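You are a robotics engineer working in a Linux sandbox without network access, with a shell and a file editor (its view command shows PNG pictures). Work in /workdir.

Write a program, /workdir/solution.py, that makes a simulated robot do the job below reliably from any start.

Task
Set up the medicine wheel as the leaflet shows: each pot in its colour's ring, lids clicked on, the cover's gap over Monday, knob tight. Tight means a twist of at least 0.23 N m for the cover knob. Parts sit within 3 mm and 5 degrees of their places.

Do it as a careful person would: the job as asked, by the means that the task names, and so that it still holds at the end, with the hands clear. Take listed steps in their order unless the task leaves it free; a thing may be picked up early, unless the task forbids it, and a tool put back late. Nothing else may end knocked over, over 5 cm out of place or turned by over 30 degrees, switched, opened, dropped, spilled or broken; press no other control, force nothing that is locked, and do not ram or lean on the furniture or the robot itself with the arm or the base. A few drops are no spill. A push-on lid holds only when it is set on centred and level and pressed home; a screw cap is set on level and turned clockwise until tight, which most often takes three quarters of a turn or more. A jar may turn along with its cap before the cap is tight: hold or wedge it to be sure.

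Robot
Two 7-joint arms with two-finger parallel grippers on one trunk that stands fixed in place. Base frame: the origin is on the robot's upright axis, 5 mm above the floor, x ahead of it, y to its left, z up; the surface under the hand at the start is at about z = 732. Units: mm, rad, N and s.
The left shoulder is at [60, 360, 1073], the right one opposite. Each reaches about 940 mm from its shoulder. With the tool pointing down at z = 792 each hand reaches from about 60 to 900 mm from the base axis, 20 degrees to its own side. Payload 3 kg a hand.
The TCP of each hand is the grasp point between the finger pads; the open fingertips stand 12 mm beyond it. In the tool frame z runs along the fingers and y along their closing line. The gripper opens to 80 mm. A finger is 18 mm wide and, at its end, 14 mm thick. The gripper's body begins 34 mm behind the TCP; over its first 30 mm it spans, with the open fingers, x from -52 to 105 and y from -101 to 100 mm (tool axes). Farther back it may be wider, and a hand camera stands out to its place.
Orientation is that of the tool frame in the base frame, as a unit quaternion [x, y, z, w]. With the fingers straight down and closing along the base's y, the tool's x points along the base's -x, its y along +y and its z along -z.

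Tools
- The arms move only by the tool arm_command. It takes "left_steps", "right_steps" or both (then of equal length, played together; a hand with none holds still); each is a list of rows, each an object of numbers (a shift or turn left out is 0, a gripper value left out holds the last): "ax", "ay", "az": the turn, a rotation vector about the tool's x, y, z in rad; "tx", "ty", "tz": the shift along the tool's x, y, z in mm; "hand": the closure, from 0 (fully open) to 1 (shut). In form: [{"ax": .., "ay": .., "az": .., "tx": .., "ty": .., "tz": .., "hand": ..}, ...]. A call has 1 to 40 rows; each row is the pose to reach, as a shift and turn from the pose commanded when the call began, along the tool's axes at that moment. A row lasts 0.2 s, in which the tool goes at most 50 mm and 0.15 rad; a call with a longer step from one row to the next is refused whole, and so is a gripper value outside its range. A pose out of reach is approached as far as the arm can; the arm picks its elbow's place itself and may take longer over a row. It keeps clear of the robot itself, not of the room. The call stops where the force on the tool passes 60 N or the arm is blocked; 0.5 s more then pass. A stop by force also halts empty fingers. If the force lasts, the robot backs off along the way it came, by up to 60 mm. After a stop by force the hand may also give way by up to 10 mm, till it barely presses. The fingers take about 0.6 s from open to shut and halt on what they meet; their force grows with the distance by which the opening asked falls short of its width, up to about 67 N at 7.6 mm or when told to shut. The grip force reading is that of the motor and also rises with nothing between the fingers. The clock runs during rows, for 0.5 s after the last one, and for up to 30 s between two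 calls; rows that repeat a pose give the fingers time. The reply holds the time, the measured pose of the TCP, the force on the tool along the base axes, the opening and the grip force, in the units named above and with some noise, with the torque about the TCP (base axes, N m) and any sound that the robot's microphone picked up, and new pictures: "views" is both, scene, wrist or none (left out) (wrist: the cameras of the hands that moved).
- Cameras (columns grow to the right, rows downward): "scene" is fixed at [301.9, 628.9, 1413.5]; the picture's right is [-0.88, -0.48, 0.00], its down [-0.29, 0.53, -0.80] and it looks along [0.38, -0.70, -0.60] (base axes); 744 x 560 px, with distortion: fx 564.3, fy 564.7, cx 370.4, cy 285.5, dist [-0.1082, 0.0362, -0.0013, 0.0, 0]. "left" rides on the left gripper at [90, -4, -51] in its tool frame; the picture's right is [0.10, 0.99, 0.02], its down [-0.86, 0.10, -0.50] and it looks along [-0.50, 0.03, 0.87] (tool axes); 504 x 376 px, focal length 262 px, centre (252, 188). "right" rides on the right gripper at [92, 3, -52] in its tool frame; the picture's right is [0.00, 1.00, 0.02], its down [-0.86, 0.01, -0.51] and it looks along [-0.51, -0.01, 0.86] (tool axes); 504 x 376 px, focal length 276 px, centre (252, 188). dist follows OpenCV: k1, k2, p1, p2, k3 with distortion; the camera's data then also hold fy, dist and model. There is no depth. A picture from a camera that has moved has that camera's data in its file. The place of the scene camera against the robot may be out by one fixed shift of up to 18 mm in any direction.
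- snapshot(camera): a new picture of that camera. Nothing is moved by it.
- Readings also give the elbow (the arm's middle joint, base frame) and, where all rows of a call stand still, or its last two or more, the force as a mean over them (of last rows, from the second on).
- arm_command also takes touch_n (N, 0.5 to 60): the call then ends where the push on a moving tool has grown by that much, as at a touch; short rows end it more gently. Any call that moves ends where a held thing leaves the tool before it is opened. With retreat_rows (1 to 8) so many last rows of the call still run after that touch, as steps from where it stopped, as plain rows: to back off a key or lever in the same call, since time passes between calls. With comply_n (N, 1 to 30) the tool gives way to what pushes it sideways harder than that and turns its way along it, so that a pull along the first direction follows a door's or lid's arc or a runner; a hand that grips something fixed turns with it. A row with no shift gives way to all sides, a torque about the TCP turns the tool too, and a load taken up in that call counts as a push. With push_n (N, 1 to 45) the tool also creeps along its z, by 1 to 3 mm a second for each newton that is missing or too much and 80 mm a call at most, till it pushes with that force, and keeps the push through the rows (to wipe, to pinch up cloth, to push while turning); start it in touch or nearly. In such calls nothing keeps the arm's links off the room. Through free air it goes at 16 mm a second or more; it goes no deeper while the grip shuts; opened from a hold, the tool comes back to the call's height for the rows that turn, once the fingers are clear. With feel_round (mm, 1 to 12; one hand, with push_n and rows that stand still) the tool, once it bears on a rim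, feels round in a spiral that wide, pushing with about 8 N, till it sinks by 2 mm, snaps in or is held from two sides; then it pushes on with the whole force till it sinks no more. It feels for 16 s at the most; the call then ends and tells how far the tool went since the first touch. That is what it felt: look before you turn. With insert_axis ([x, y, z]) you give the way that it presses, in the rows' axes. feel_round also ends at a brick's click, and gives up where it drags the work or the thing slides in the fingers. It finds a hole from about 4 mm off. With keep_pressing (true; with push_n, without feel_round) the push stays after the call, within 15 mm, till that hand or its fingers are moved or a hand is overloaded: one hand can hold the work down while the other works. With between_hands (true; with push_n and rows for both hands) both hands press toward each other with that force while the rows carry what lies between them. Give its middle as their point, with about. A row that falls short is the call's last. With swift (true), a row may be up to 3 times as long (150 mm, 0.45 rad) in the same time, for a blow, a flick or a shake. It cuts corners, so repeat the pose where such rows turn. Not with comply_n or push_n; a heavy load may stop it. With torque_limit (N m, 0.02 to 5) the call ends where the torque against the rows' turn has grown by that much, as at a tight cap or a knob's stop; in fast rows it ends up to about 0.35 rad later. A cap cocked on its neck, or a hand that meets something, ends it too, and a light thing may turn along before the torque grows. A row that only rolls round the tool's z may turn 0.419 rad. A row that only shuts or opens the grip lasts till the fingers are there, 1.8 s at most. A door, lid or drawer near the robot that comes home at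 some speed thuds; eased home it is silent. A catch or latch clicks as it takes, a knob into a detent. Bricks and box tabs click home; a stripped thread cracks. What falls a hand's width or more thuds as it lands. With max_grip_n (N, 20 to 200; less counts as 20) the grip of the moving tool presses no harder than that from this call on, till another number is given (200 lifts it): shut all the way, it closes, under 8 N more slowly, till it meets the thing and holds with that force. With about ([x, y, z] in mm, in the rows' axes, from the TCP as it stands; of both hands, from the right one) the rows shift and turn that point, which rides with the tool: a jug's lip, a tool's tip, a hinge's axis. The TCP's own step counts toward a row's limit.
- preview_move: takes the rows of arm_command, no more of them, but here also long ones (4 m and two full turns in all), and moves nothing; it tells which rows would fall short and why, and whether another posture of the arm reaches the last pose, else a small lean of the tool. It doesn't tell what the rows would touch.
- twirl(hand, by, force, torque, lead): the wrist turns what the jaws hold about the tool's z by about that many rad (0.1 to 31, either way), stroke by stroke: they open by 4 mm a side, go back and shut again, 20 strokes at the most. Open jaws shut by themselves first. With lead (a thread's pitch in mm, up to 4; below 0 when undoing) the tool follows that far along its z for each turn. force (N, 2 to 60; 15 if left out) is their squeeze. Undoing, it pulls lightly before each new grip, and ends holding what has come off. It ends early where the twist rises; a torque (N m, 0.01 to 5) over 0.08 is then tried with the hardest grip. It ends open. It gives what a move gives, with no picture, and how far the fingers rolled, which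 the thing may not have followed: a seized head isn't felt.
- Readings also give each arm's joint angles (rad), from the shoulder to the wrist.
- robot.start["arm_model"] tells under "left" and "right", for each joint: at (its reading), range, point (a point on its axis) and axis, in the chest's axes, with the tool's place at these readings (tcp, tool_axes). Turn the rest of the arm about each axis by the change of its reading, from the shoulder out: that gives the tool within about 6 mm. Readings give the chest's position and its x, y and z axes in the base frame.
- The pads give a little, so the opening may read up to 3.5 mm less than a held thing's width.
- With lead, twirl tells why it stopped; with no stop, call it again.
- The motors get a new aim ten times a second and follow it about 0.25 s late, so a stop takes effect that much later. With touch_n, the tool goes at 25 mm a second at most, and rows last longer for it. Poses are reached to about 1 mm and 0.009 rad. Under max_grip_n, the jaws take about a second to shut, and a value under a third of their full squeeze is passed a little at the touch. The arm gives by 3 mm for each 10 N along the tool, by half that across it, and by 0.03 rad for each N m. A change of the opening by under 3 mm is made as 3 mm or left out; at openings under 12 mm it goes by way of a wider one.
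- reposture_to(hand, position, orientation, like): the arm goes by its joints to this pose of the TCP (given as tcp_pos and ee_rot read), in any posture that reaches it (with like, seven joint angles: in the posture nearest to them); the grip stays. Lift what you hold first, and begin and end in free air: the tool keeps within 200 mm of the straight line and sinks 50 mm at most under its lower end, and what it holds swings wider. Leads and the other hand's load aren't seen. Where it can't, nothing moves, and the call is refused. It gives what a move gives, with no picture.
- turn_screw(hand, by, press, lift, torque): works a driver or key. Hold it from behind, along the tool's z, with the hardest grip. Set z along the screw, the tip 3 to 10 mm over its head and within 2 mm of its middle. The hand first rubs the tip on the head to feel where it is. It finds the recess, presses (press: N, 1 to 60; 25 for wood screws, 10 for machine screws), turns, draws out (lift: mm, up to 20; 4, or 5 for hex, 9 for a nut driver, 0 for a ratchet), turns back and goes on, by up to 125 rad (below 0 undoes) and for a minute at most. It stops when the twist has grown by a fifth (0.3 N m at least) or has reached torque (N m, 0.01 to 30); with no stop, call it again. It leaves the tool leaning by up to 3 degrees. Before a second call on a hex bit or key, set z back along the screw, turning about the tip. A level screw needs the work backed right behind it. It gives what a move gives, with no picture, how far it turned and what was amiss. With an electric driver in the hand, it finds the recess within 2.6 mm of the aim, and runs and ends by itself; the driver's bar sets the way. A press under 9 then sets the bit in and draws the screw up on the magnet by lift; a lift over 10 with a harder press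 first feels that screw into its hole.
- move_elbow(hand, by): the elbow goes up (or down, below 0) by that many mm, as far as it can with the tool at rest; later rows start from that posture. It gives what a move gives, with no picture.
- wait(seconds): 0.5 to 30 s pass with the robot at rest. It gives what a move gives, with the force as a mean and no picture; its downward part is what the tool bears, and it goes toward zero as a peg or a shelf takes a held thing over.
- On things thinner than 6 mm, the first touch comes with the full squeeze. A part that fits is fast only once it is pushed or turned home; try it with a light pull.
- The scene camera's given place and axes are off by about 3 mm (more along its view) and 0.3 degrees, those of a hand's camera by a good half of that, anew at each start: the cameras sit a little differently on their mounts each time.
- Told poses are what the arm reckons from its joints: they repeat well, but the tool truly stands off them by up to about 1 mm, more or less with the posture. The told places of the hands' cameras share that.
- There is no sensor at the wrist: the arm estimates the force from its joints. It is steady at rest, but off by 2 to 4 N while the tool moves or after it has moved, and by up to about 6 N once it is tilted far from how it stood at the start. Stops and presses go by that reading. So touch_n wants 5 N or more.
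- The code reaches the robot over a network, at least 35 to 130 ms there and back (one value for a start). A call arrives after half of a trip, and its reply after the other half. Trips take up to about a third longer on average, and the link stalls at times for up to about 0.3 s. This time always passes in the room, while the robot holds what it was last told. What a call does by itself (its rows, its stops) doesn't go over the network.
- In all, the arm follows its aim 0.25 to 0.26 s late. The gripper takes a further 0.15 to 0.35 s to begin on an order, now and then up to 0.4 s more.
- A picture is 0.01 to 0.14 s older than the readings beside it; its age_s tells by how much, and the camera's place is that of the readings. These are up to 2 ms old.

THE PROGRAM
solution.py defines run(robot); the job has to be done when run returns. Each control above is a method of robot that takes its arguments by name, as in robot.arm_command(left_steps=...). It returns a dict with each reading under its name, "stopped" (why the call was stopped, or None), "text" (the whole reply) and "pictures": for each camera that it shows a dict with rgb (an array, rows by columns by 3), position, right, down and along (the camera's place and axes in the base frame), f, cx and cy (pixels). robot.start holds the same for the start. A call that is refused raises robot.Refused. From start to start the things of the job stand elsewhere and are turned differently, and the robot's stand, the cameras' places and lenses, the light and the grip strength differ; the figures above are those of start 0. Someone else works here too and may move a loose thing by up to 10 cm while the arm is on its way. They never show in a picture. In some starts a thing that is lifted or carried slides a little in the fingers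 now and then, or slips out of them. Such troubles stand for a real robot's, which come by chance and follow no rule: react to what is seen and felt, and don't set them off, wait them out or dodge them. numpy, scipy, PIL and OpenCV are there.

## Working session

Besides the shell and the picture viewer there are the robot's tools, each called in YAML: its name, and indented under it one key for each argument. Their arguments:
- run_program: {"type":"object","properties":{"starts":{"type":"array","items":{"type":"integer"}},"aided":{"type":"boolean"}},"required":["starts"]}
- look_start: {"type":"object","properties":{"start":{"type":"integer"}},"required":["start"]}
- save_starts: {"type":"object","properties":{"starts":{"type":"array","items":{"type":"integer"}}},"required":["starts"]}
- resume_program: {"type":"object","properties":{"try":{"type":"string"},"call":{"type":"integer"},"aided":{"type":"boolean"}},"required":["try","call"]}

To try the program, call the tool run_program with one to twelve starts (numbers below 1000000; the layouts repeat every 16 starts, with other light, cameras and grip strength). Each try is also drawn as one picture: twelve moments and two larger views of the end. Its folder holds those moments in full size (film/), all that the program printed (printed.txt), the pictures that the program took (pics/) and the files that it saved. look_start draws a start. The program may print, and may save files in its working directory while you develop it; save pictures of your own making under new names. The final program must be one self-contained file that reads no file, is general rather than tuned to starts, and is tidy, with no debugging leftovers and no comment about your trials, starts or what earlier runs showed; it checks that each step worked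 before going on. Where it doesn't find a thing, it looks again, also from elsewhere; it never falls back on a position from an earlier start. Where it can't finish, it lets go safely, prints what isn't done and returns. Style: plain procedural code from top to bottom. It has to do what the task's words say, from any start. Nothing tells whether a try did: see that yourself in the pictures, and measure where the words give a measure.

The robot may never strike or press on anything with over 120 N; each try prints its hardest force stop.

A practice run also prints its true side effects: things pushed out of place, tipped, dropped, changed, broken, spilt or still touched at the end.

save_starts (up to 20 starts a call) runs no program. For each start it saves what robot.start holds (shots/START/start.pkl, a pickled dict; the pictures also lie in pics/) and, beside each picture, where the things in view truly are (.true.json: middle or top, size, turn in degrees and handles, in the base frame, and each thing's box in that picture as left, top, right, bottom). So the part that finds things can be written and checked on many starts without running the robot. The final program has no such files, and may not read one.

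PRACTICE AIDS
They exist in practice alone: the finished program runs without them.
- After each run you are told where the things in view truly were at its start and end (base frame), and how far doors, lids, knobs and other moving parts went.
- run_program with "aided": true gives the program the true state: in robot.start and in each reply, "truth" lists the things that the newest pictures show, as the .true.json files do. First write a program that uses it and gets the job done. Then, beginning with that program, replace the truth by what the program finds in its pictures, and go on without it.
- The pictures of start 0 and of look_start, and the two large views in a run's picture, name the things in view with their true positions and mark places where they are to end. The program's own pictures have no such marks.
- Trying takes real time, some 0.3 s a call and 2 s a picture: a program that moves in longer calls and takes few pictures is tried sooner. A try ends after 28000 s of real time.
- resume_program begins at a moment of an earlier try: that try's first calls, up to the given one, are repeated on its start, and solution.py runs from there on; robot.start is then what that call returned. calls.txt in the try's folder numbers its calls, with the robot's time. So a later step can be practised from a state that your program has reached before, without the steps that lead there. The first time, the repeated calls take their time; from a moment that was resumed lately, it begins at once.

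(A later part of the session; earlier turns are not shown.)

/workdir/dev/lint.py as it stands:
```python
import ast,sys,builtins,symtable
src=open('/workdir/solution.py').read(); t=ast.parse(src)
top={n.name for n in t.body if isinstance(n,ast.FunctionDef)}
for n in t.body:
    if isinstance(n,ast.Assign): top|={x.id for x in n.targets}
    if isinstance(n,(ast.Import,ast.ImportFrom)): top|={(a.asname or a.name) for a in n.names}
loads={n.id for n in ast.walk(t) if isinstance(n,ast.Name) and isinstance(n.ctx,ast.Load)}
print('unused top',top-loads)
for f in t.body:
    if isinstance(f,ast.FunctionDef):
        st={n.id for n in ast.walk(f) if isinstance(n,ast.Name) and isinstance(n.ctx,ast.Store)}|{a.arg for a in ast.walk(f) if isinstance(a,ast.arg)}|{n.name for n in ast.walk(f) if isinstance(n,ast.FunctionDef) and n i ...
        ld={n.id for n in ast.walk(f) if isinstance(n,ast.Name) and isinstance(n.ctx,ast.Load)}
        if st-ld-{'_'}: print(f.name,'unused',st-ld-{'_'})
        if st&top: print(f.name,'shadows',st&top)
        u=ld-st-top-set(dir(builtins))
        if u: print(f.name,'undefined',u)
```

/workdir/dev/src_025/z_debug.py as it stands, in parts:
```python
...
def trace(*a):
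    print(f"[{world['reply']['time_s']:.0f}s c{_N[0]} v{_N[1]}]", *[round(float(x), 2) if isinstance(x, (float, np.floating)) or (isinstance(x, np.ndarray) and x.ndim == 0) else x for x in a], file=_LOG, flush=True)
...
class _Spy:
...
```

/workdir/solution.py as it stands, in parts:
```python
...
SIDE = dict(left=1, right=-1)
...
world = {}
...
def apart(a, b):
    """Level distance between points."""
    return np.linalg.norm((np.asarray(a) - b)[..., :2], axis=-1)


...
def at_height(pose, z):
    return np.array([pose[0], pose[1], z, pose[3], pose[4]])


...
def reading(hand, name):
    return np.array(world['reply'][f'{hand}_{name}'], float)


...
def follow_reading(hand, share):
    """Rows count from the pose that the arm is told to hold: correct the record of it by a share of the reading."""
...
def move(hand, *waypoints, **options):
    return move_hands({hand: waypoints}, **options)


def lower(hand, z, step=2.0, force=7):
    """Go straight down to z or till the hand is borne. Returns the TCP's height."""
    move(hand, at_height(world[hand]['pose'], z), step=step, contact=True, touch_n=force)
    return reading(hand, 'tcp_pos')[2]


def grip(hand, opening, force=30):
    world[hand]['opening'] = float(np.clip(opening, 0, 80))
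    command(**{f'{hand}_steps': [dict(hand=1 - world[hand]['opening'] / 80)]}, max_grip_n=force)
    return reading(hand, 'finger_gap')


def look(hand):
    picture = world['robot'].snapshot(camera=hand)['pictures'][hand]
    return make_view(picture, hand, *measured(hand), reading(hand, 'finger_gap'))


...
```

```bash
cd /workdir; sed -n 1,60p solution.py; cat dev/build.sh; cat dev/ed.py; cat dev/x5.py
```

```text
"""Set up the medicine wheel: pots, lids, sleeve, cover, washer and knob, in the leaflet's order.

Lengths are in mm and angles in degrees, in the robot's base frame unless said otherwise.
"""
import itertools
import re

import cv2
import numpy as np
from scipy import ndimage
from scipy.optimize import least_squares, linear_sum_assignment
from scipy.spatial.distance import cdist
from scipy.spatial.transform import Rotation

# The rings run clockwise from Monday, which is red.
DAYS = ['red', 'orange', 'yellow', 'green', 'blue', 'purple', 'pink']
HUE = dict(red=358, orange=23, yellow=48, green=126, blue=225, purple=268, pink=334, cover=181, washer=43)

# The kit's proportions as (radius, height). Its scale in width and in height is measured on the spot.
SHAPE = dict(wheel=(104.4, 13.3), ring=(21.2, 23.8), post=(4.0, 90.6), lid=(19.6, 11.3), sleeve=(13.7, 41.0),
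             cover=(84.3, 3.0), hub=(16.7, 17.0), washer=(12.6, 7.8), knob=(17.7, 18.0),
             **{day: (16.75, 34.0) for day in DAYS})
RING_CIRCLE = 61.6
HALF_GAP = 25.3
PITCH = 1.25
# Twists in N m: what counts as tight (the 0.23 asked for and a margin), and what ends a running stroke.
TIGHT = 0.31
RESISTING = 0.45
# Height of a part's foot over the table where it first meets its seat, and where it comes to rest.
SEAT = dict(lid=(47.3, 41.5), sleeve=(90.6, 13.3), cover=(90.6, 54.3), washer=(90.6, 71.3), knob=(90.6, 86.6),
            **{day: (23.8, 13.3) for day in DAYS})
# Height of the fingertips over the foot of a part that they hold.
TIPS = dict(lid=2.0, sleeve=28.0, cover=5.5, washer=1.2, knob=2.0, **{day: 17.0 for day in DAYS})

# Boxes (least and most x, y and z in the tool's frame) round one half of the hand; a finger's y counts from its pad.
FINGER = [(-9, 9, 0, 14, 2, 12), (-9, 9, 0, 15, -8, 2), (-10.5, 10.5, 0, 21, -20, -8), (-10.5, 10.5, 0, 27, -34, -20)]
BODY = [(-19, 19, 0, 102, -60, -34), (-32, 32, 0, 104, -100, -60), (-53, -19, 0, 32, -100, -44),
        (32, 70, 0, 25, -100, -55), (70, 115, 0, 35, -90, -36), (-85, 85, 0, 55, -140, -100),
        (-62, 62, 0, 62, -270, -140)]

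SIDE = dict(left=1, right=-1)
# The hand's tilts that are tried for a grip, and how far it can tilt at all close over the table.
TILTS = (0, 8, -8, 16, -16, 24, -24, 32, -32, -40, -46)
TILT_RANGE = (-64, 28)
# From shoulder to wrist.
REACH = 713.0
# The cost of a stance from which on the hand may brush something.
RISKY = 20.0
# From where (x, y, tilt) the pair of hands surveys the table.
STATIONS = [(450, -145, 0), (580, -260, 0), (610, -30, 0), (580, 200, 0), (450, 85, 0), (320, 200, -8), (310, -30, -8),
            (320, -260, -8)]
UP = np.array([0.0, 0.0, 1.0])
LIGHT = np.full(3, 1 / 3)

# What is known so far of the robot and of the things on the table.
world = {}


# ---------------------------------------------------------------- geometry

#!/bin/bash
# build.sh      -> debug build;  build.sh final -> without trace lines
cd /workdir/dev/src
if [ "$1" = final ]; then cat [a-y]_*.py | grep -v '^ *trace(' > /workdir/solution.py; else cat [a-z]_*.py > /workdir/solution.py; fi
python3 -m py_compile /workdir/solution.py && wc -l /workdir/solution.py
def edit(f, *pairs):
    f='/workdir/dev/src/'+f; s=open(f).read()
    for a,b in zip(pairs[::2],pairs[1::2]):
        assert s.count(a)==1,(s.count(a),a)
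        s=s.replace(a,b)
    open(f,'w').write(s)
def redef(f, name, text):
    import re
    f='/workdir/dev/src/'+f; s=open(f).read()
    a=s.index(f'def {name}('); m=re.search(r'\n\n\n(?=\S)|\n*\Z',s[a:]); b=a+m.start()
    open(f,'w').write(s[:a]+text.strip('\n')+s[b:] if text else s[:a]+s[a+m.end():])

def run(robot):
    robot = _Spy(robot)
    world.clear()
    world.update(robot=robot, reply=robot.start, clicked=False, busy='left', parts=[], scale=np.ones(2), mount={h: np.zeros(6) for h in SIDE})
    for hand in SIDE:
        world[hand] = dict(pose=np.zeros(5), opening=0.0, load=None)
        follow_reading(hand, 1)
    hand = 'left'
    pose = world[hand]['pose'].copy()
    def say(tag):
        look(hand)
        tcp = reading(hand, 'tcp_pos')
        near = [(t['name'], np.array(t['centre']) - tcp, t['tilt']) for t in world['truth'] if apart(t['centre'], tcp) < 35]
        trace(tag, tcp, 'gap', reading(hand, 'finger_gap'), 'ff', reading(hand, 'finger_force'), reading(hand, 'wrist_force'), near)
    say('start')
    for t in world['truth']:
        if t['name'] == 'pot lid' and t['centre'][2] > 800: trace(t, (np.array(t['centre']) - measured(hand)[0]) @ measured(hand)[1])
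    world[hand]['opening'] = 44.2
    move(hand, at_height(pose, 790), step=25); say('down')
    grip(hand, 0); say('regripped')
    lower(hand, 770); say('down')
    grip(hand, 44.2); say('opened')
    move(hand, at_height(pose, 800)); say('up')
```

```bash
cd /workdir; sed -n 275,335p runs/026_start243/calls.txt | cut -c1-260; cat dev/src/z_debug.py; ls runs/026_start243
```

```text
275 394.8 s arm_command
276 396.3 s arm_command
277 399.1 s arm_command
278 399.2 s snapshot
279 400.6 s arm_command
280 400.7 s snapshot
281 401.6 s arm_command
282 403.9 s arm_command
283 405.1 s arm_command
284 406.4 s arm_command
285 407.8 s arm_command
286 407.9 s snapshot
287 409.7 s arm_command
288 411.5 s arm_command
289 412.3 s arm_command
290 413.3 s arm_command
291 419.9 s arm_command
292 420.0 s snapshot
293 421.3 s arm_command
294 421.4 s snapshot
295 422.1 s arm_command
296 425.1 s arm_command
297 425.9 s arm_command
298 427.5 s arm_command
299 429.1 s arm_command
300 431.0 s arm_command
301 431.1 s snapshot
302 432.5 s arm_command
303 432.6 s snapshot
304 433.4 s arm_command
305 435.7 s arm_command
306 437.2 s arm_command
307 438.6 s arm_command
308 439.8 s arm_command
309 439.9 s snapshot
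310 441.8 s arm_command
311 443.5 s arm_command
312 444.3 s arm_command
313 445.3 s arm_command
314 449.6 s arm_command
315 449.7 s snapshot
316 450.9 s arm_command
317 450.9 s snapshot
318 451.7 s arm_command
319 454.7 s arm_command
320 455.5 s arm_command
321 457.1 s arm_command
322 458.6 s arm_command
323 461.2 s arm_command
324 461.3 s snapshot
325 462.8 s arm_command
326 462.8 s snapshot
327 463.7 s arm_command
328 465.9 s arm_command
329 467.5 s arm_command
330 468.9 s arm_command
331 470.3 s arm_command
332 470.4 s snapshot
333 473.2 s arm_command
334 474.9 s arm_command
335 475.7 s arm_command


import pickle as _pk, time as _tm, os as _os
np.set_printoptions(precision=2, suppress=True, linewidth=250)
_LOG = open('log.txt', 'w')
_N = [0, 0]
def trace(*a):
    print(f"[{world['reply']['time_s']:.0f}s c{_N[0]} v{_N[1]}]", *[round(float(x), 2) if isinstance(x, (float, np.floating)) or (isinstance(x, np.ndarray) and x.ndim == 0) else x for x in a], file=_LOG, flush=True)
def _state():
    w = {k: v for k, v in world.items() if k not in ('robot', 'reply', 'parts', 'obstacles', 'left', 'right', 'overview')}
    w['parts'] = [{k: v for k, v in p.items() if k not in ('views', 'view')} for p in world['parts']]
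    for h in SIDE:
        w[h] = dict(world[h], load=next((q for p, q in zip(world['parts'], w['parts']) if p is world[h]['load']), None))
    return w
_CALLS = open('replies.txt', 'w')
class _Spy:
    def __init__(s, r): s.r = r; s.start = r.start; s.Refused = r.Refused
    def arm_command(s, **k):
        r = s.r.arm_command(**k); _N[0] += 1
        h = 'left' if 'left_steps' in k else 'right'
        extra = [l[:200] for l in r['text'].split('\n') if not l.startswith(('left_', 'right_', 'chest', 'time_s', 'truth', 'left joints', 'right joints'))]
        print(_N[0], r['time_s'], h, len(k[h + '_steps']), {a: b for a, b in k.items() if 'steps' not in a}, r[h + '_tcp_pos'], 'F', r[h + '_wrist_force'], 'T', r[h + '_ft_torque'], 'gap', r[h + '_finger_gap'], 'q', r[h + '_joint angles'], extra, file=_CALLS, flush=True)
        if r['stopped'] and 'as much as was asked' not in r['stopped']: trace('STOP', r['stopped'][:150])
        if any(l.startswith('heard') and 'snap' not in l for l in extra): trace('SOUND', extra)
        return r
    def reposture_to(s, **k):
        trace('UNWIND', reading(k['hand'], 'joint angles')); r = s.r.reposture_to(**k); _N[0] += 1
        trace('UNWOUND', r[k['hand'] + '_joint angles'], r[k['hand'] + '_tcp_pos'], r[k['hand'] + '_finger_gap'], r['stopped'])
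        return r
    def snapshot(s, camera):
        r = s.r.snapshot(camera=camera); _N[0] += 1; _N[1] += 1
        _pk.dump(((r['pictures'][camera], camera, *measured(camera), reading(camera, 'finger_gap')), _state(), r.get('truth')), open(f'v{_N[1]}.pkl', 'wb'))
        world['truth'] = r.get('truth')
        return r
_run = run
def run(robot):
    t0 = _tm.process_time()
    try:
        _run(_Spy(robot))
    finally:
        _pk.dump(world.get('obstacles'), open('obstacles.pkl', 'wb'))
        trace('END cpu', _tm.process_time() - t0)
calls.txt
film
film.png
pics
printed.txt
solution.py
```

```bash
cd /workdir; cat > dev/x6.py <<'EOF'

def run(robot):
    robot = _Spy(robot)
    world.clear()
    world.update(robot=robot, reply=robot.start, clicked=False, busy='left', parts=[], scale=np.ones(2), mount={h: np.zeros(6) for h in SIDE})
    for hand in SIDE:
        world[hand] = dict(pose=np.zeros(5), opening=0.0, load=None)
        follow_reading(hand, 1)
    hand = min(SIDE, key=lambda h: world[h]['pose'][2])
    trace([l for l in robot.start['text'].split('\n') if not l.startswith('truth')])
    pose = world[hand]['pose'].copy()
    def say(tag):
        look(hand)
        tcp = reading(hand, 'tcp_pos')
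        near = [(t['name'], t['centre'], t.get('tilt'), t.get('foot_top_z')) for t in world['truth'] if apart(t['centre'], tcp) < 25]
        trace(tag, tcp, 'gap', reading(hand, 'finger_gap'), reading(hand, 'wrist_force'), world['clicked'], near)
        world['clicked'] = False
    say('start')
    for t in world['truth']: trace(t)
    z = lower(hand, pose[2] - 90, 3.0); say('touch')
    z0 = z
    for k in range(22):
        z -= 1.5
        move(hand, at_height(pose, z), contact=True); say('press')
        if np.linalg.norm(reading(hand, 'wrist_force')) > 50: break
    move(hand, at_height(pose, z0 + 4), step=8, contact=True); say('off')
    move(hand, pose); say('up')
EOF
dev/build.sh; cat dev/x6.py >> solution.py
```

```text
1612 /workdir/solution.py
```

resume_program:
  try: "026_start243"
  call: 313
  aided: true

```text
start 243: the program ran to its end; ended at 466 s after 35 calls; force stops 0; side effects: none; picture: runs/027_start243/film.png
truly, at the start (base frame, mm): medicine wheel base middle [551.0, -21.0, 810.0], turned -163.0 degrees; red pot middle [540.0, 276.0, 781.0], turned -143.0 degrees; orange pot middle [627.0, 147.0, 781.0], turned -32.0 degrees; yellow pot middle [815.0, -151.0, 781.0], turned -41.0 degrees; green pot middle [658.0, 329.0, 781.0], turned 119.0 degrees; blue pot middle [797.0, -38.0, 781.0], turned -102.0 degrees; purple pot middle [717.0, -26.0, 781.0], turned -5.0 degrees; pink pot middle [689.0, 172.0, 781.0], turned 67.0 degrees; centre sleeve middle [735.0, 195.0, 785.0], turned 89.0 degrees; slotted cover middle [776.0, -345.0, 773.0], turned -84.0 degrees; thick washer middle [586.0, -342.0, 768.0], turned -94.0 degrees; pot lid middle [522.0, -237.0, 770.0], turned 171.0 degrees; pot lid middle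 [845.0, -243.0, 770.0], turned 50.0 degrees; pot lid middle [748.0, -131.0, 770.0], turned 23.0 degrees; pot lid middle [604.0, -265.0, 770.0], turned 158.0 degrees; pot lid middle [809.0, 103.0, 770.0], turned -142.0 degrees
truly, at the end (base frame, mm): medicine wheel base middle [552.0, -21.0, 810.0], turned -163.0 degrees; red pot middle [534.0, 38.0, 795.0], turned -144.0 degrees; orange pot middle [587.0, 30.0, 795.0], turned -33.0 degrees; yellow pot middle [613.0, -16.0, 795.0], turned 30.0 degrees; green pot middle [593.0, -65.0, 795.0], turned 120.0 degrees; blue pot middle [543.0, -81.0, 795.0], turned -103.0 degrees; purple pot middle [499.0, -52.0, 795.0], turned -2.0 degrees; pink pot middle [495.0, 1.0, 795.0], turned 69.0 degrees; centre sleeve middle [735.0, 195.0, 785.0], turned 89.0 degrees; slotted cover middle [776.0, -345.0, 773.0], turned -84.0 degrees; thick washer middle [586.0, -342.0, 768.0], turned -94.0 degrees; pot lid middle [543.0, -81.0, 812.0], turned 166.0 degrees; pot lid middle [845.0, -243.0, 770.0], turned 50.0 degrees; pot lid middle [534.0, 38.0, 810.0], turned 23.0 degrees; pot lid middle [604.0, -265.0, 770.0], turned 158.0 degrees; pot lid middle [809.0, 103.0, 770.0], turned -142.0 degrees
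```

```bash
cd /workdir; cut -c1-420 runs/027_start243/log.txt
```

```text
[445s c0 v0] ['time_s: 445.3', 'left_tcp_pos: [330.1, 480.7, 1185.0]', 'left_ee_rot: [-0.001, 1.0, -0.002, 0.0]', 'left_wrist_force: [1.3, -0.5, 0.6]', 'left_ft_torque: [0.02, 0.27, -0.06]', 'left_finger_gap: 22.8', 'left_finger_force: 0.0', 'left_joint angles: [-0.728, -0.869, 0.208, 2.503, 0.162, 1.501, -0.604]', 'left_elbow: [-70.0, 221.2, 1339.1]', 'right_tcp_pos: [542.0, -82.2, 903.1]', 'right_ee_rot: [0.438, 0.
[445s c1 v1] start [542.  -82.2 903.1] gap 0.0 [ 1.1 -3.4  0.5] False [('blue pot', [543.0, -81.0, 795.0], 0, [778.0, 812.0]), ('pot lid', [543.0, -81.0, 812.0], 0, [806.0, 817.0])]
[445s c1 v1] {'name': 'medicine wheel base', 'centre': [551.0, -21.0, 810.0], 'size': [207.0, 207.0, 91.0], 'yaw': -163.0, 'tilt': 0, 'foot_top_z': [764.0, 855.0]}
[445s c1 v1] {'name': 'red pot', 'centre': [534.0, 38.0, 795.0], 'size': [34.0, 34.0, 35.0], 'yaw': -145.0, 'tilt': 0, 'foot_top_z': [778.0, 812.0]}
[445s c1 v1] {'name': 'orange pot', 'centre': [586.0, 29.0, 795.0], 'size': [34.0, 34.0, 35.0], 'yaw': -33.0, 'tilt': 0, 'foot_top_z': [778.0, 812.0]}
[445s c1 v1] {'name': 'yellow pot', 'centre': [613.0, -16.0, 795.0], 'size': [34.0, 34.0, 35.0], 'yaw': 30.0, 'tilt': 0, 'foot_top_z': [778.0, 812.0]}
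[445s c1 v1] {'name': 'green pot', 'centre': [593.0, -66.0, 795.0], 'size': [34.0, 34.0, 35.0], 'yaw': 120.0, 'tilt': 0, 'foot_top_z': [778.0, 812.0]}
[445s c1 v1] {'name': 'blue pot', 'centre': [543.0, -81.0, 795.0], 'size': [34.0, 34.0, 35.0], 'yaw': -103.0, 'tilt': 0, 'foot_top_z': [778.0, 812.0]}
[445s c1 v1] {'name': 'purple pot', 'centre': [498.0, -52.0, 795.0], 'size': [34.0, 34.0, 35.0], 'yaw': -2.0, 'tilt': 0, 'foot_top_z': [778.0, 812.0]}
[445s c1 v1] {'name': 'pink pot', 'centre': [495.0, 1.0, 795.0], 'size': [34.0, 34.0, 35.0], 'yaw': 69.0, 'tilt': 0, 'foot_top_z': [778.0, 812.0]}
[445s c1 v1] {'name': 'centre sleeve', 'centre': [735.0, 195.0, 785.0], 'size': [28.0, 28.0, 41.0], 'yaw': 89.0, 'tilt': 0, 'foot_top_z': [764.0, 805.0]}
[445s c1 v1] {'name': 'slotted cover', 'centre': [776.0, -345.0, 773.0], 'size': [168.0, 160.0, 17.0], 'yaw': -84.0, 'tilt': 0, 'foot_top_z': [764.0, 781.0]}
[445s c1 v1] {'name': 'thick washer', 'centre': [586.0, -342.0, 768.0], 'size': [26.0, 26.0, 8.0], 'yaw': -94.0, 'tilt': 0, 'foot_top_z': [764.0, 772.0]}
[445s c1 v1] {'name': 'pot lid', 'centre': [543.0, -81.0, 812.0], 'size': [39.0, 39.0, 12.0], 'yaw': 166.0, 'tilt': 0, 'foot_top_z': [806.0, 817.0]}
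[445s c1 v1] {'name': 'pot lid', 'centre': [845.0, -243.0, 770.0], 'size': [39.0, 39.0, 12.0], 'yaw': 50.0, 'tilt': 0, 'foot_top_z': [764.0, 776.0]}
[445s c1 v1] {'name': 'pot lid', 'centre': [534.0, 38.0, 810.0], 'size': [39.0, 39.0, 12.0], 'yaw': 23.0, 'tilt': 0, 'foot_top_z': [805.0, 816.0]}
[445s c1 v1] {'name': 'pot lid', 'centre': [604.0, -265.0, 770.0], 'size': [39.0, 39.0, 12.0], 'yaw': 158.0, 'tilt': 0, 'foot_top_z': [764.0, 776.0]}
[445s c1 v1] {'name': 'pot lid', 'centre': [809.0, 103.0, 770.0], 'size': [39.0, 39.0, 12.0], 'yaw': -142.0, 'tilt': 0, 'foot_top_z': [764.0, 776.0]}
[452s c3 v2] touch [542.5 -81.9 828.6] gap 0.0 [ 2.  -3.4  2.5] False [('blue pot', [543.0, -81.0, 795.0], 0, [778.0, 812.0]), ('pot lid', [543.0, -81.0, 812.0], 0, [806.0, 817.0])]
[452s c5 v3] press [542.5 -81.9 828.6] gap 0.0 [ 1.7 -3.7  4.8] False [('blue pot', [543.0, -81.0, 795.0], 0, [778.0, 812.0]), ('pot lid', [543.0, -81.0, 812.0], 0, [806.0, 817.0])]
[453s c7 v4] press [542.5 -81.9 828.5] gap 0.0 [ 0.3 -4.5  9.1] False [('blue pot', [543.0, -81.0, 795.0], 0, [778.0, 812.0]), ('pot lid', [543.0, -81.0, 811.0], 0, [806.0, 817.0])]
[454s c9 v5] press [542.6 -81.8 828.4] gap 0.0 [-0.7 -5.1 11.5] False [('blue pot', [543.0, -81.0, 795.0], 0, [778.0, 812.0]), ('pot lid', [543.0, -81.0, 811.0], 0, [806.0, 817.0])]
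[455s c11 v6] press [542.6 -81.8 828.4] gap 0.0 [-1.9 -5.9 15.4] False [('blue pot', [543.0, -81.0, 795.0], 0, [778.0, 812.0]), ('pot lid', [543.0, -81.0, 811.0], 0, [806.0, 817.0])]
[456s c13 v7] press [542.6 -81.8 828.4] gap 0.0 [-3.  -6.6 18.2] False [('blue pot', [543.0, -81.0, 795.0], 0, [778.0, 812.0]), ('pot lid', [543.0, -81.0, 811.0], 0, [806.0, 817.0])]
[457s c15 v8] press [542.6 -81.8 828.3] gap 0.0 [-4.6 -7.5 22.5] False [('blue pot', [543.0, -81.0, 795.0], 0, [777.0, 812.0]), ('pot lid', [543.0, -81.0, 811.0], 0, [806.0, 817.0])]
[458s c17 v9] press [542.7 -81.8 828.3] gap 0.0 [-5.4 -8.1 24.8] False [('blue pot', [543.0, -81.0, 795.0], 0, [777.0, 812.0]), ('pot lid', [543.0, -81.0, 811.0], 0, [806.0, 817.0])]
[458s c19 v10] press [542.6 -81.8 828.3] gap 0.0 [-2.6 -7.1 24.9] False [('blue pot', [543.0, -81.0, 795.0], 0, [777.0, 812.0]), ('pot lid', [543.0, -81.0, 811.0], 0, [806.0, 817.0])]
[459s c21 v11] press [542.7 -81.8 828.2] gap 0.0 [-5.5 -8.7 31. ] False [('blue pot', [543.0, -81.0, 795.0], 0, [777.0, 812.0]), ('pot lid', [543.0, -81.0, 811.0], 0, [806.0, 817.0])]
[460s c23 v12] press [542.7 -81.8 828.2] gap 0.0 [-6.8 -9.6 35.1] False [('blue pot', [543.0, -81.0, 795.0], 0, [777.0, 812.0]), ('pot lid', [543.0, -81.0, 811.0], 0, [806.0, 817.0])]
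[461s c25 v13] press [542.8 -81.7 828.2] gap 0.0 [ -7.6 -10.2  37.2] False [('blue pot', [543.0, -81.0, 795.0], 0, [777.0, 812.0]), ('pot lid', [543.0, -81.0, 811.0], 0, [806.0, 817.0])]
[462s c27 v14] press [542.8 -81.7 828.1] gap 0.0 [ -9.4 -11.2  42.2] False [('blue pot', [543.0, -81.0, 795.0], 0, [777.0, 812.0]), ('pot lid', [543.0, -81.0, 811.0], 0, [806.0, 817.0])]
[463s c29 v15] press [542.9 -81.7 828.1] gap 0.0 [-10.1 -11.7  44.1] False [('blue pot', [543.0, -81.0, 795.0], 0, [777.0, 812.0]), ('pot lid', [543.0, -81.0, 811.0], 0, [806.0, 817.0])]
[464s c31 v16] press [542.9 -81.6 828.1] gap 0.0 [-12.1 -12.9  49.1] False [('blue pot', [543.0, -81.0, 795.0], 0, [777.0, 812.0]), ('pot lid', [543.0, -81.0, 811.0], 0, [806.0, 817.0])]
[465s c33 v17] off [542.1 -82.2 832.7] gap 0.0 [ 1.3 -3.5 -0.5] False [('blue pot', [543.0, -81.0, 795.0], 0, [778.0, 812.0]), ('pot lid', [543.0, -81.0, 812.0], 0, [806.0, 817.0])]
[466s c35 v18] up [542.4 -81.5 902.8] gap 0.0 [ 3.3 -4.9 -0.8] False [('blue pot', [543.0, -81.0, 795.0], 0, [778.0, 812.0]), ('pot lid', [543.0, -81.0, 812.0], 0, [806.0, 817.0])]
```

```bash
cd /workdir; cat > dev/x6.py <<'EOF'

def run(robot):
    robot = _Spy(robot)
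    world.clear()
    world.update(robot=robot, reply=robot.start, clicked=False, busy='left', parts=[], scale=np.ones(2), mount={h: np.zeros(6) for h in SIDE})
    for hand in SIDE:
        world[hand] = dict(pose=np.zeros(5), opening=0.0, load=None)
        follow_reading(hand, 1)
    hand = min(SIDE, key=lambda h: world[h]['pose'][2])
    for l in robot.start['text'].split('\n'):
        if not l.startswith(('truth', 'left_')): trace(l)
    pose = world[hand]['pose'].copy()
    def say(tag):
        look(hand)
        tcp = reading(hand, 'tcp_pos')
        near = [(t['name'], t['centre'], t.get('tilt'), t['yaw'], t.get('foot_top_z')) for t in world['truth'] if apart(t['centre'], tcp) < 25]
        trace(tag, tcp, 'gap', reading(hand, 'finger_gap'), reading(hand, 'wrist_force'), world['clicked'], near)
        world['clicked'] = False
    say('start')
    move(hand, at_height(pose, 860)); say('up')
    grip(hand, 45)
    lower(hand, 821, 3.0); say('down')
    grip(hand, 0); say('gripped')
    for z in (823, 826, 829):
        move(hand, at_height(pose, z), step=2); say('lift')
    lower(hand, 815); say('down')
    grip(hand, 45); say('open')
    move(hand, at_height(pose, 900)); say('up')
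EOF
dev/build.sh; cat dev/x6.py >> solution.py
```

```text
1612 /workdir/solution.py
```

resume_program:
  try: "026_start243"
  call: 313
  aided: true

```text
start 243: the program ran to its end; ended at 460 s after 20 calls; force stops 0; side effects: none; picture: runs/028_start243/film.png
truly, at the start (base frame, mm): medicine wheel base middle [551.0, -21.0, 810.0], turned -163.0 degrees; red pot middle [540.0, 276.0, 781.0], turned -143.0 degrees; orange pot middle [627.0, 147.0, 781.0], turned -32.0 degrees; yellow pot middle [815.0, -151.0, 781.0], turned -41.0 degrees; green pot middle [658.0, 329.0, 781.0], turned 119.0 degrees; blue pot middle [797.0, -38.0, 781.0], turned -102.0 degrees; purple pot middle [717.0, -26.0, 781.0], turned -5.0 degrees; pink pot middle [689.0, 172.0, 781.0], turned 67.0 degrees; centre sleeve middle [735.0, 195.0, 785.0], turned 89.0 degrees; slotted cover middle [776.0, -345.0, 773.0], turned -84.0 degrees; thick washer middle [586.0, -342.0, 768.0], turned -94.0 degrees; pot lid middle [522.0, -237.0, 770.0], turned 171.0 degrees; pot lid middle [845.0, -243.0, 770.0], turned 50.0 degrees; pot lid middle [748.0, -131.0, 770.0], turned 23.0 degrees; pot lid middle [604.0, -265.0, 770.0], turned 158.0 degrees; pot lid middle [809.0, 103.0, 770.0], turned -142.0 degrees
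truly, at the end (base frame, mm): medicine wheel base middle [551.0, -21.0, 810.0], turned -163.0 degrees; red pot middle [533.0, 38.0, 795.0], turned -145.0 degrees; orange pot middle [586.0, 29.0, 795.0], turned -33.0 degrees; yellow pot middle [613.0, -16.0, 795.0], turned 30.0 degrees; green pot middle [593.0, -66.0, 795.0], turned 120.0 degrees; blue pot middle [542.0, -82.0, 795.0], turned -103.0 degrees; purple pot middle [498.0, -52.0, 795.0], turned -2.0 degrees; pink pot middle [495.0, 1.0, 795.0], turned 69.0 degrees; centre sleeve middle [735.0, 195.0, 785.0], turned 89.0 degrees; slotted cover middle [776.0, -345.0, 773.0], turned -84.0 degrees; pot lid middle [542.0, -82.0, 812.0], turned 166.0 degrees; pot lid middle [845.0, -243.0, 770.0], turned 50.0 degrees; pot lid middle [533.0, 38.0, 810.0], turned 23.0 degrees; pot lid middle [604.0, -265.0, 770.0], turned 158.0 degrees; pot lid middle [809.0, 103.0, 770.0], turned -142.0 degrees; pot lid middle [666.0, -231.0, 770.0], turned 94.0 degrees
```

```bash
cd /workdir; cut -c1-420 runs/028_start243/log.txt
```

```text
[445s c0 v0] time_s: 445.3
[445s c0 v0] right_tcp_pos: [542.0, -82.2, 903.1]
[445s c0 v0] right_ee_rot: [0.438, 0.899, 0.002, 0.0]
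[445s c0 v0] right_wrist_force: [1.1, -3.4, 0.5]
[445s c0 v0] right_ft_torque: [0.54, 0.05, -0.04]
[445s c0 v0] right_finger_gap: 0.0
[445s c0 v0] right_finger_force: 7.5
[445s c0 v0] right_joint angles: [0.483, 0.264, 0.04, 2.197, -0.012, 0.677, 1.438]
[445s c0 v0] right_elbow: [201.8, -282.1, 1357.0]
[445s c0 v0] right joints allow a turn about the tool's z of: [0.698, -5.76]
[445s c0 v0] chest position: [0.2, 0.0, 1072.9]
[445s c0 v0] chest axes: [[1.0, 0.0, -0.0002], [0.0, 1.0, 0.0], [0.0002, 0.0, 1.0]]
[445s c1 v1] start [542.  -82.2 903.1] gap 0.0 [ 1.1 -3.4  0.5] False [('blue pot', [543.0, -81.0, 795.0], 0, -103.0, [778.0, 812.0]), ('pot lid', [543.0, -81.0, 812.0], 0, 166.0, [806.0, 817.0])]
[446s c3 v2] up [542.4 -81.9 860.2] gap 0.0 [ 1.1 -2.5  1.3] False [('blue pot', [543.0, -81.0, 795.0], 0, -103.0, [778.0, 812.0]), ('pot lid', [543.0, -81.0, 812.0], 0, 166.0, [806.0, 817.0])]
[451s c6 v3] down [542.1 -81.7 821.2] gap 45.0 [ 1.8 -1.6  2.1] False [('blue pot', [543.0, -81.0, 795.0], 0, -103.0, [778.0, 812.0]), ('pot lid', [543.0, -81.0, 812.0], 0, 166.0, [806.0, 817.0])]
[453s c8 v4] gripped [542.4 -81.4 821.4] gap 37.8 [ 1.7 -1.3  2.3] False [('blue pot', [542.0, -82.0, 795.0], 0, -103.0, [778.0, 812.0]), ('pot lid', [542.0, -82.0, 812.0], 0, 166.0, [806.0, 817.0])]
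[454s c10 v5] lift [542.5 -81.6 823.2] gap 37.8 [-0.1 -4.4  1.4] False [('blue pot', [542.0, -82.0, 797.0], 0, -103.0, [779.0, 814.0]), ('pot lid', [542.0, -82.0, 813.0], 0, 166.0, [808.0, 819.0])]
[455s c12 v6] lift [542.4 -81.5 826.1] gap 37.8 [ 3.9 -2.9 -0.6] False [('blue pot', [542.0, -82.0, 800.0], 0, -103.0, [782.0, 817.0]), ('pot lid', [542.0, -82.0, 816.0], 0, 166.0, [810.0, 822.0])]
[456s c14 v7] lift [542.4 -81.7 829.2] gap 37.8 [ 4.  -4.  -0.6] False [('blue pot', [542.0, -82.0, 803.0], 0, -103.0, [785.0, 820.0]), ('pot lid', [542.0, -82.0, 819.0], 0, 166.0, [813.0, 825.0])]
[458s c16 v8] down [542.2 -81.7 821.7] gap 37.8 [ 3.5 -2.8  0.5] False [('blue pot', [542.0, -82.0, 795.0], 0, -103.0, [778.0, 812.0]), ('pot lid', [542.0, -82.0, 812.0], 0, 166.0, [806.0, 818.0])]
[459s c18 v9] open [541.4 -83.  821.9] gap 45.0 [ 1.4 -3.8  0.1] False [('blue pot', [542.0, -82.0, 795.0], 0, -103.0, [778.0, 812.0]), ('pot lid', [542.0, -82.0, 812.0], 0, 166.0, [806.0, 817.0])]
[460s c20 v10] up [541.9 -82.9 900.4] gap 45.0 [ 1.2 -4.3 -1.7] False [('blue pot', [542.0, -82.0, 795.0], 0, -103.0, [778.0, 812.0]), ('pot lid', [542.0, -82.0, 812.0], 0, 166.0, [806.0, 817.0])]
```

```bash
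cd /workdir; dev/build.sh final; python3 dev/lint.py; cmp solution.py runs/026_start243/solution.py && echo identical
```

```text
1548 /workdir/solution.py
unused top {'run'}
solid_points unused {'cost'}
identical
```

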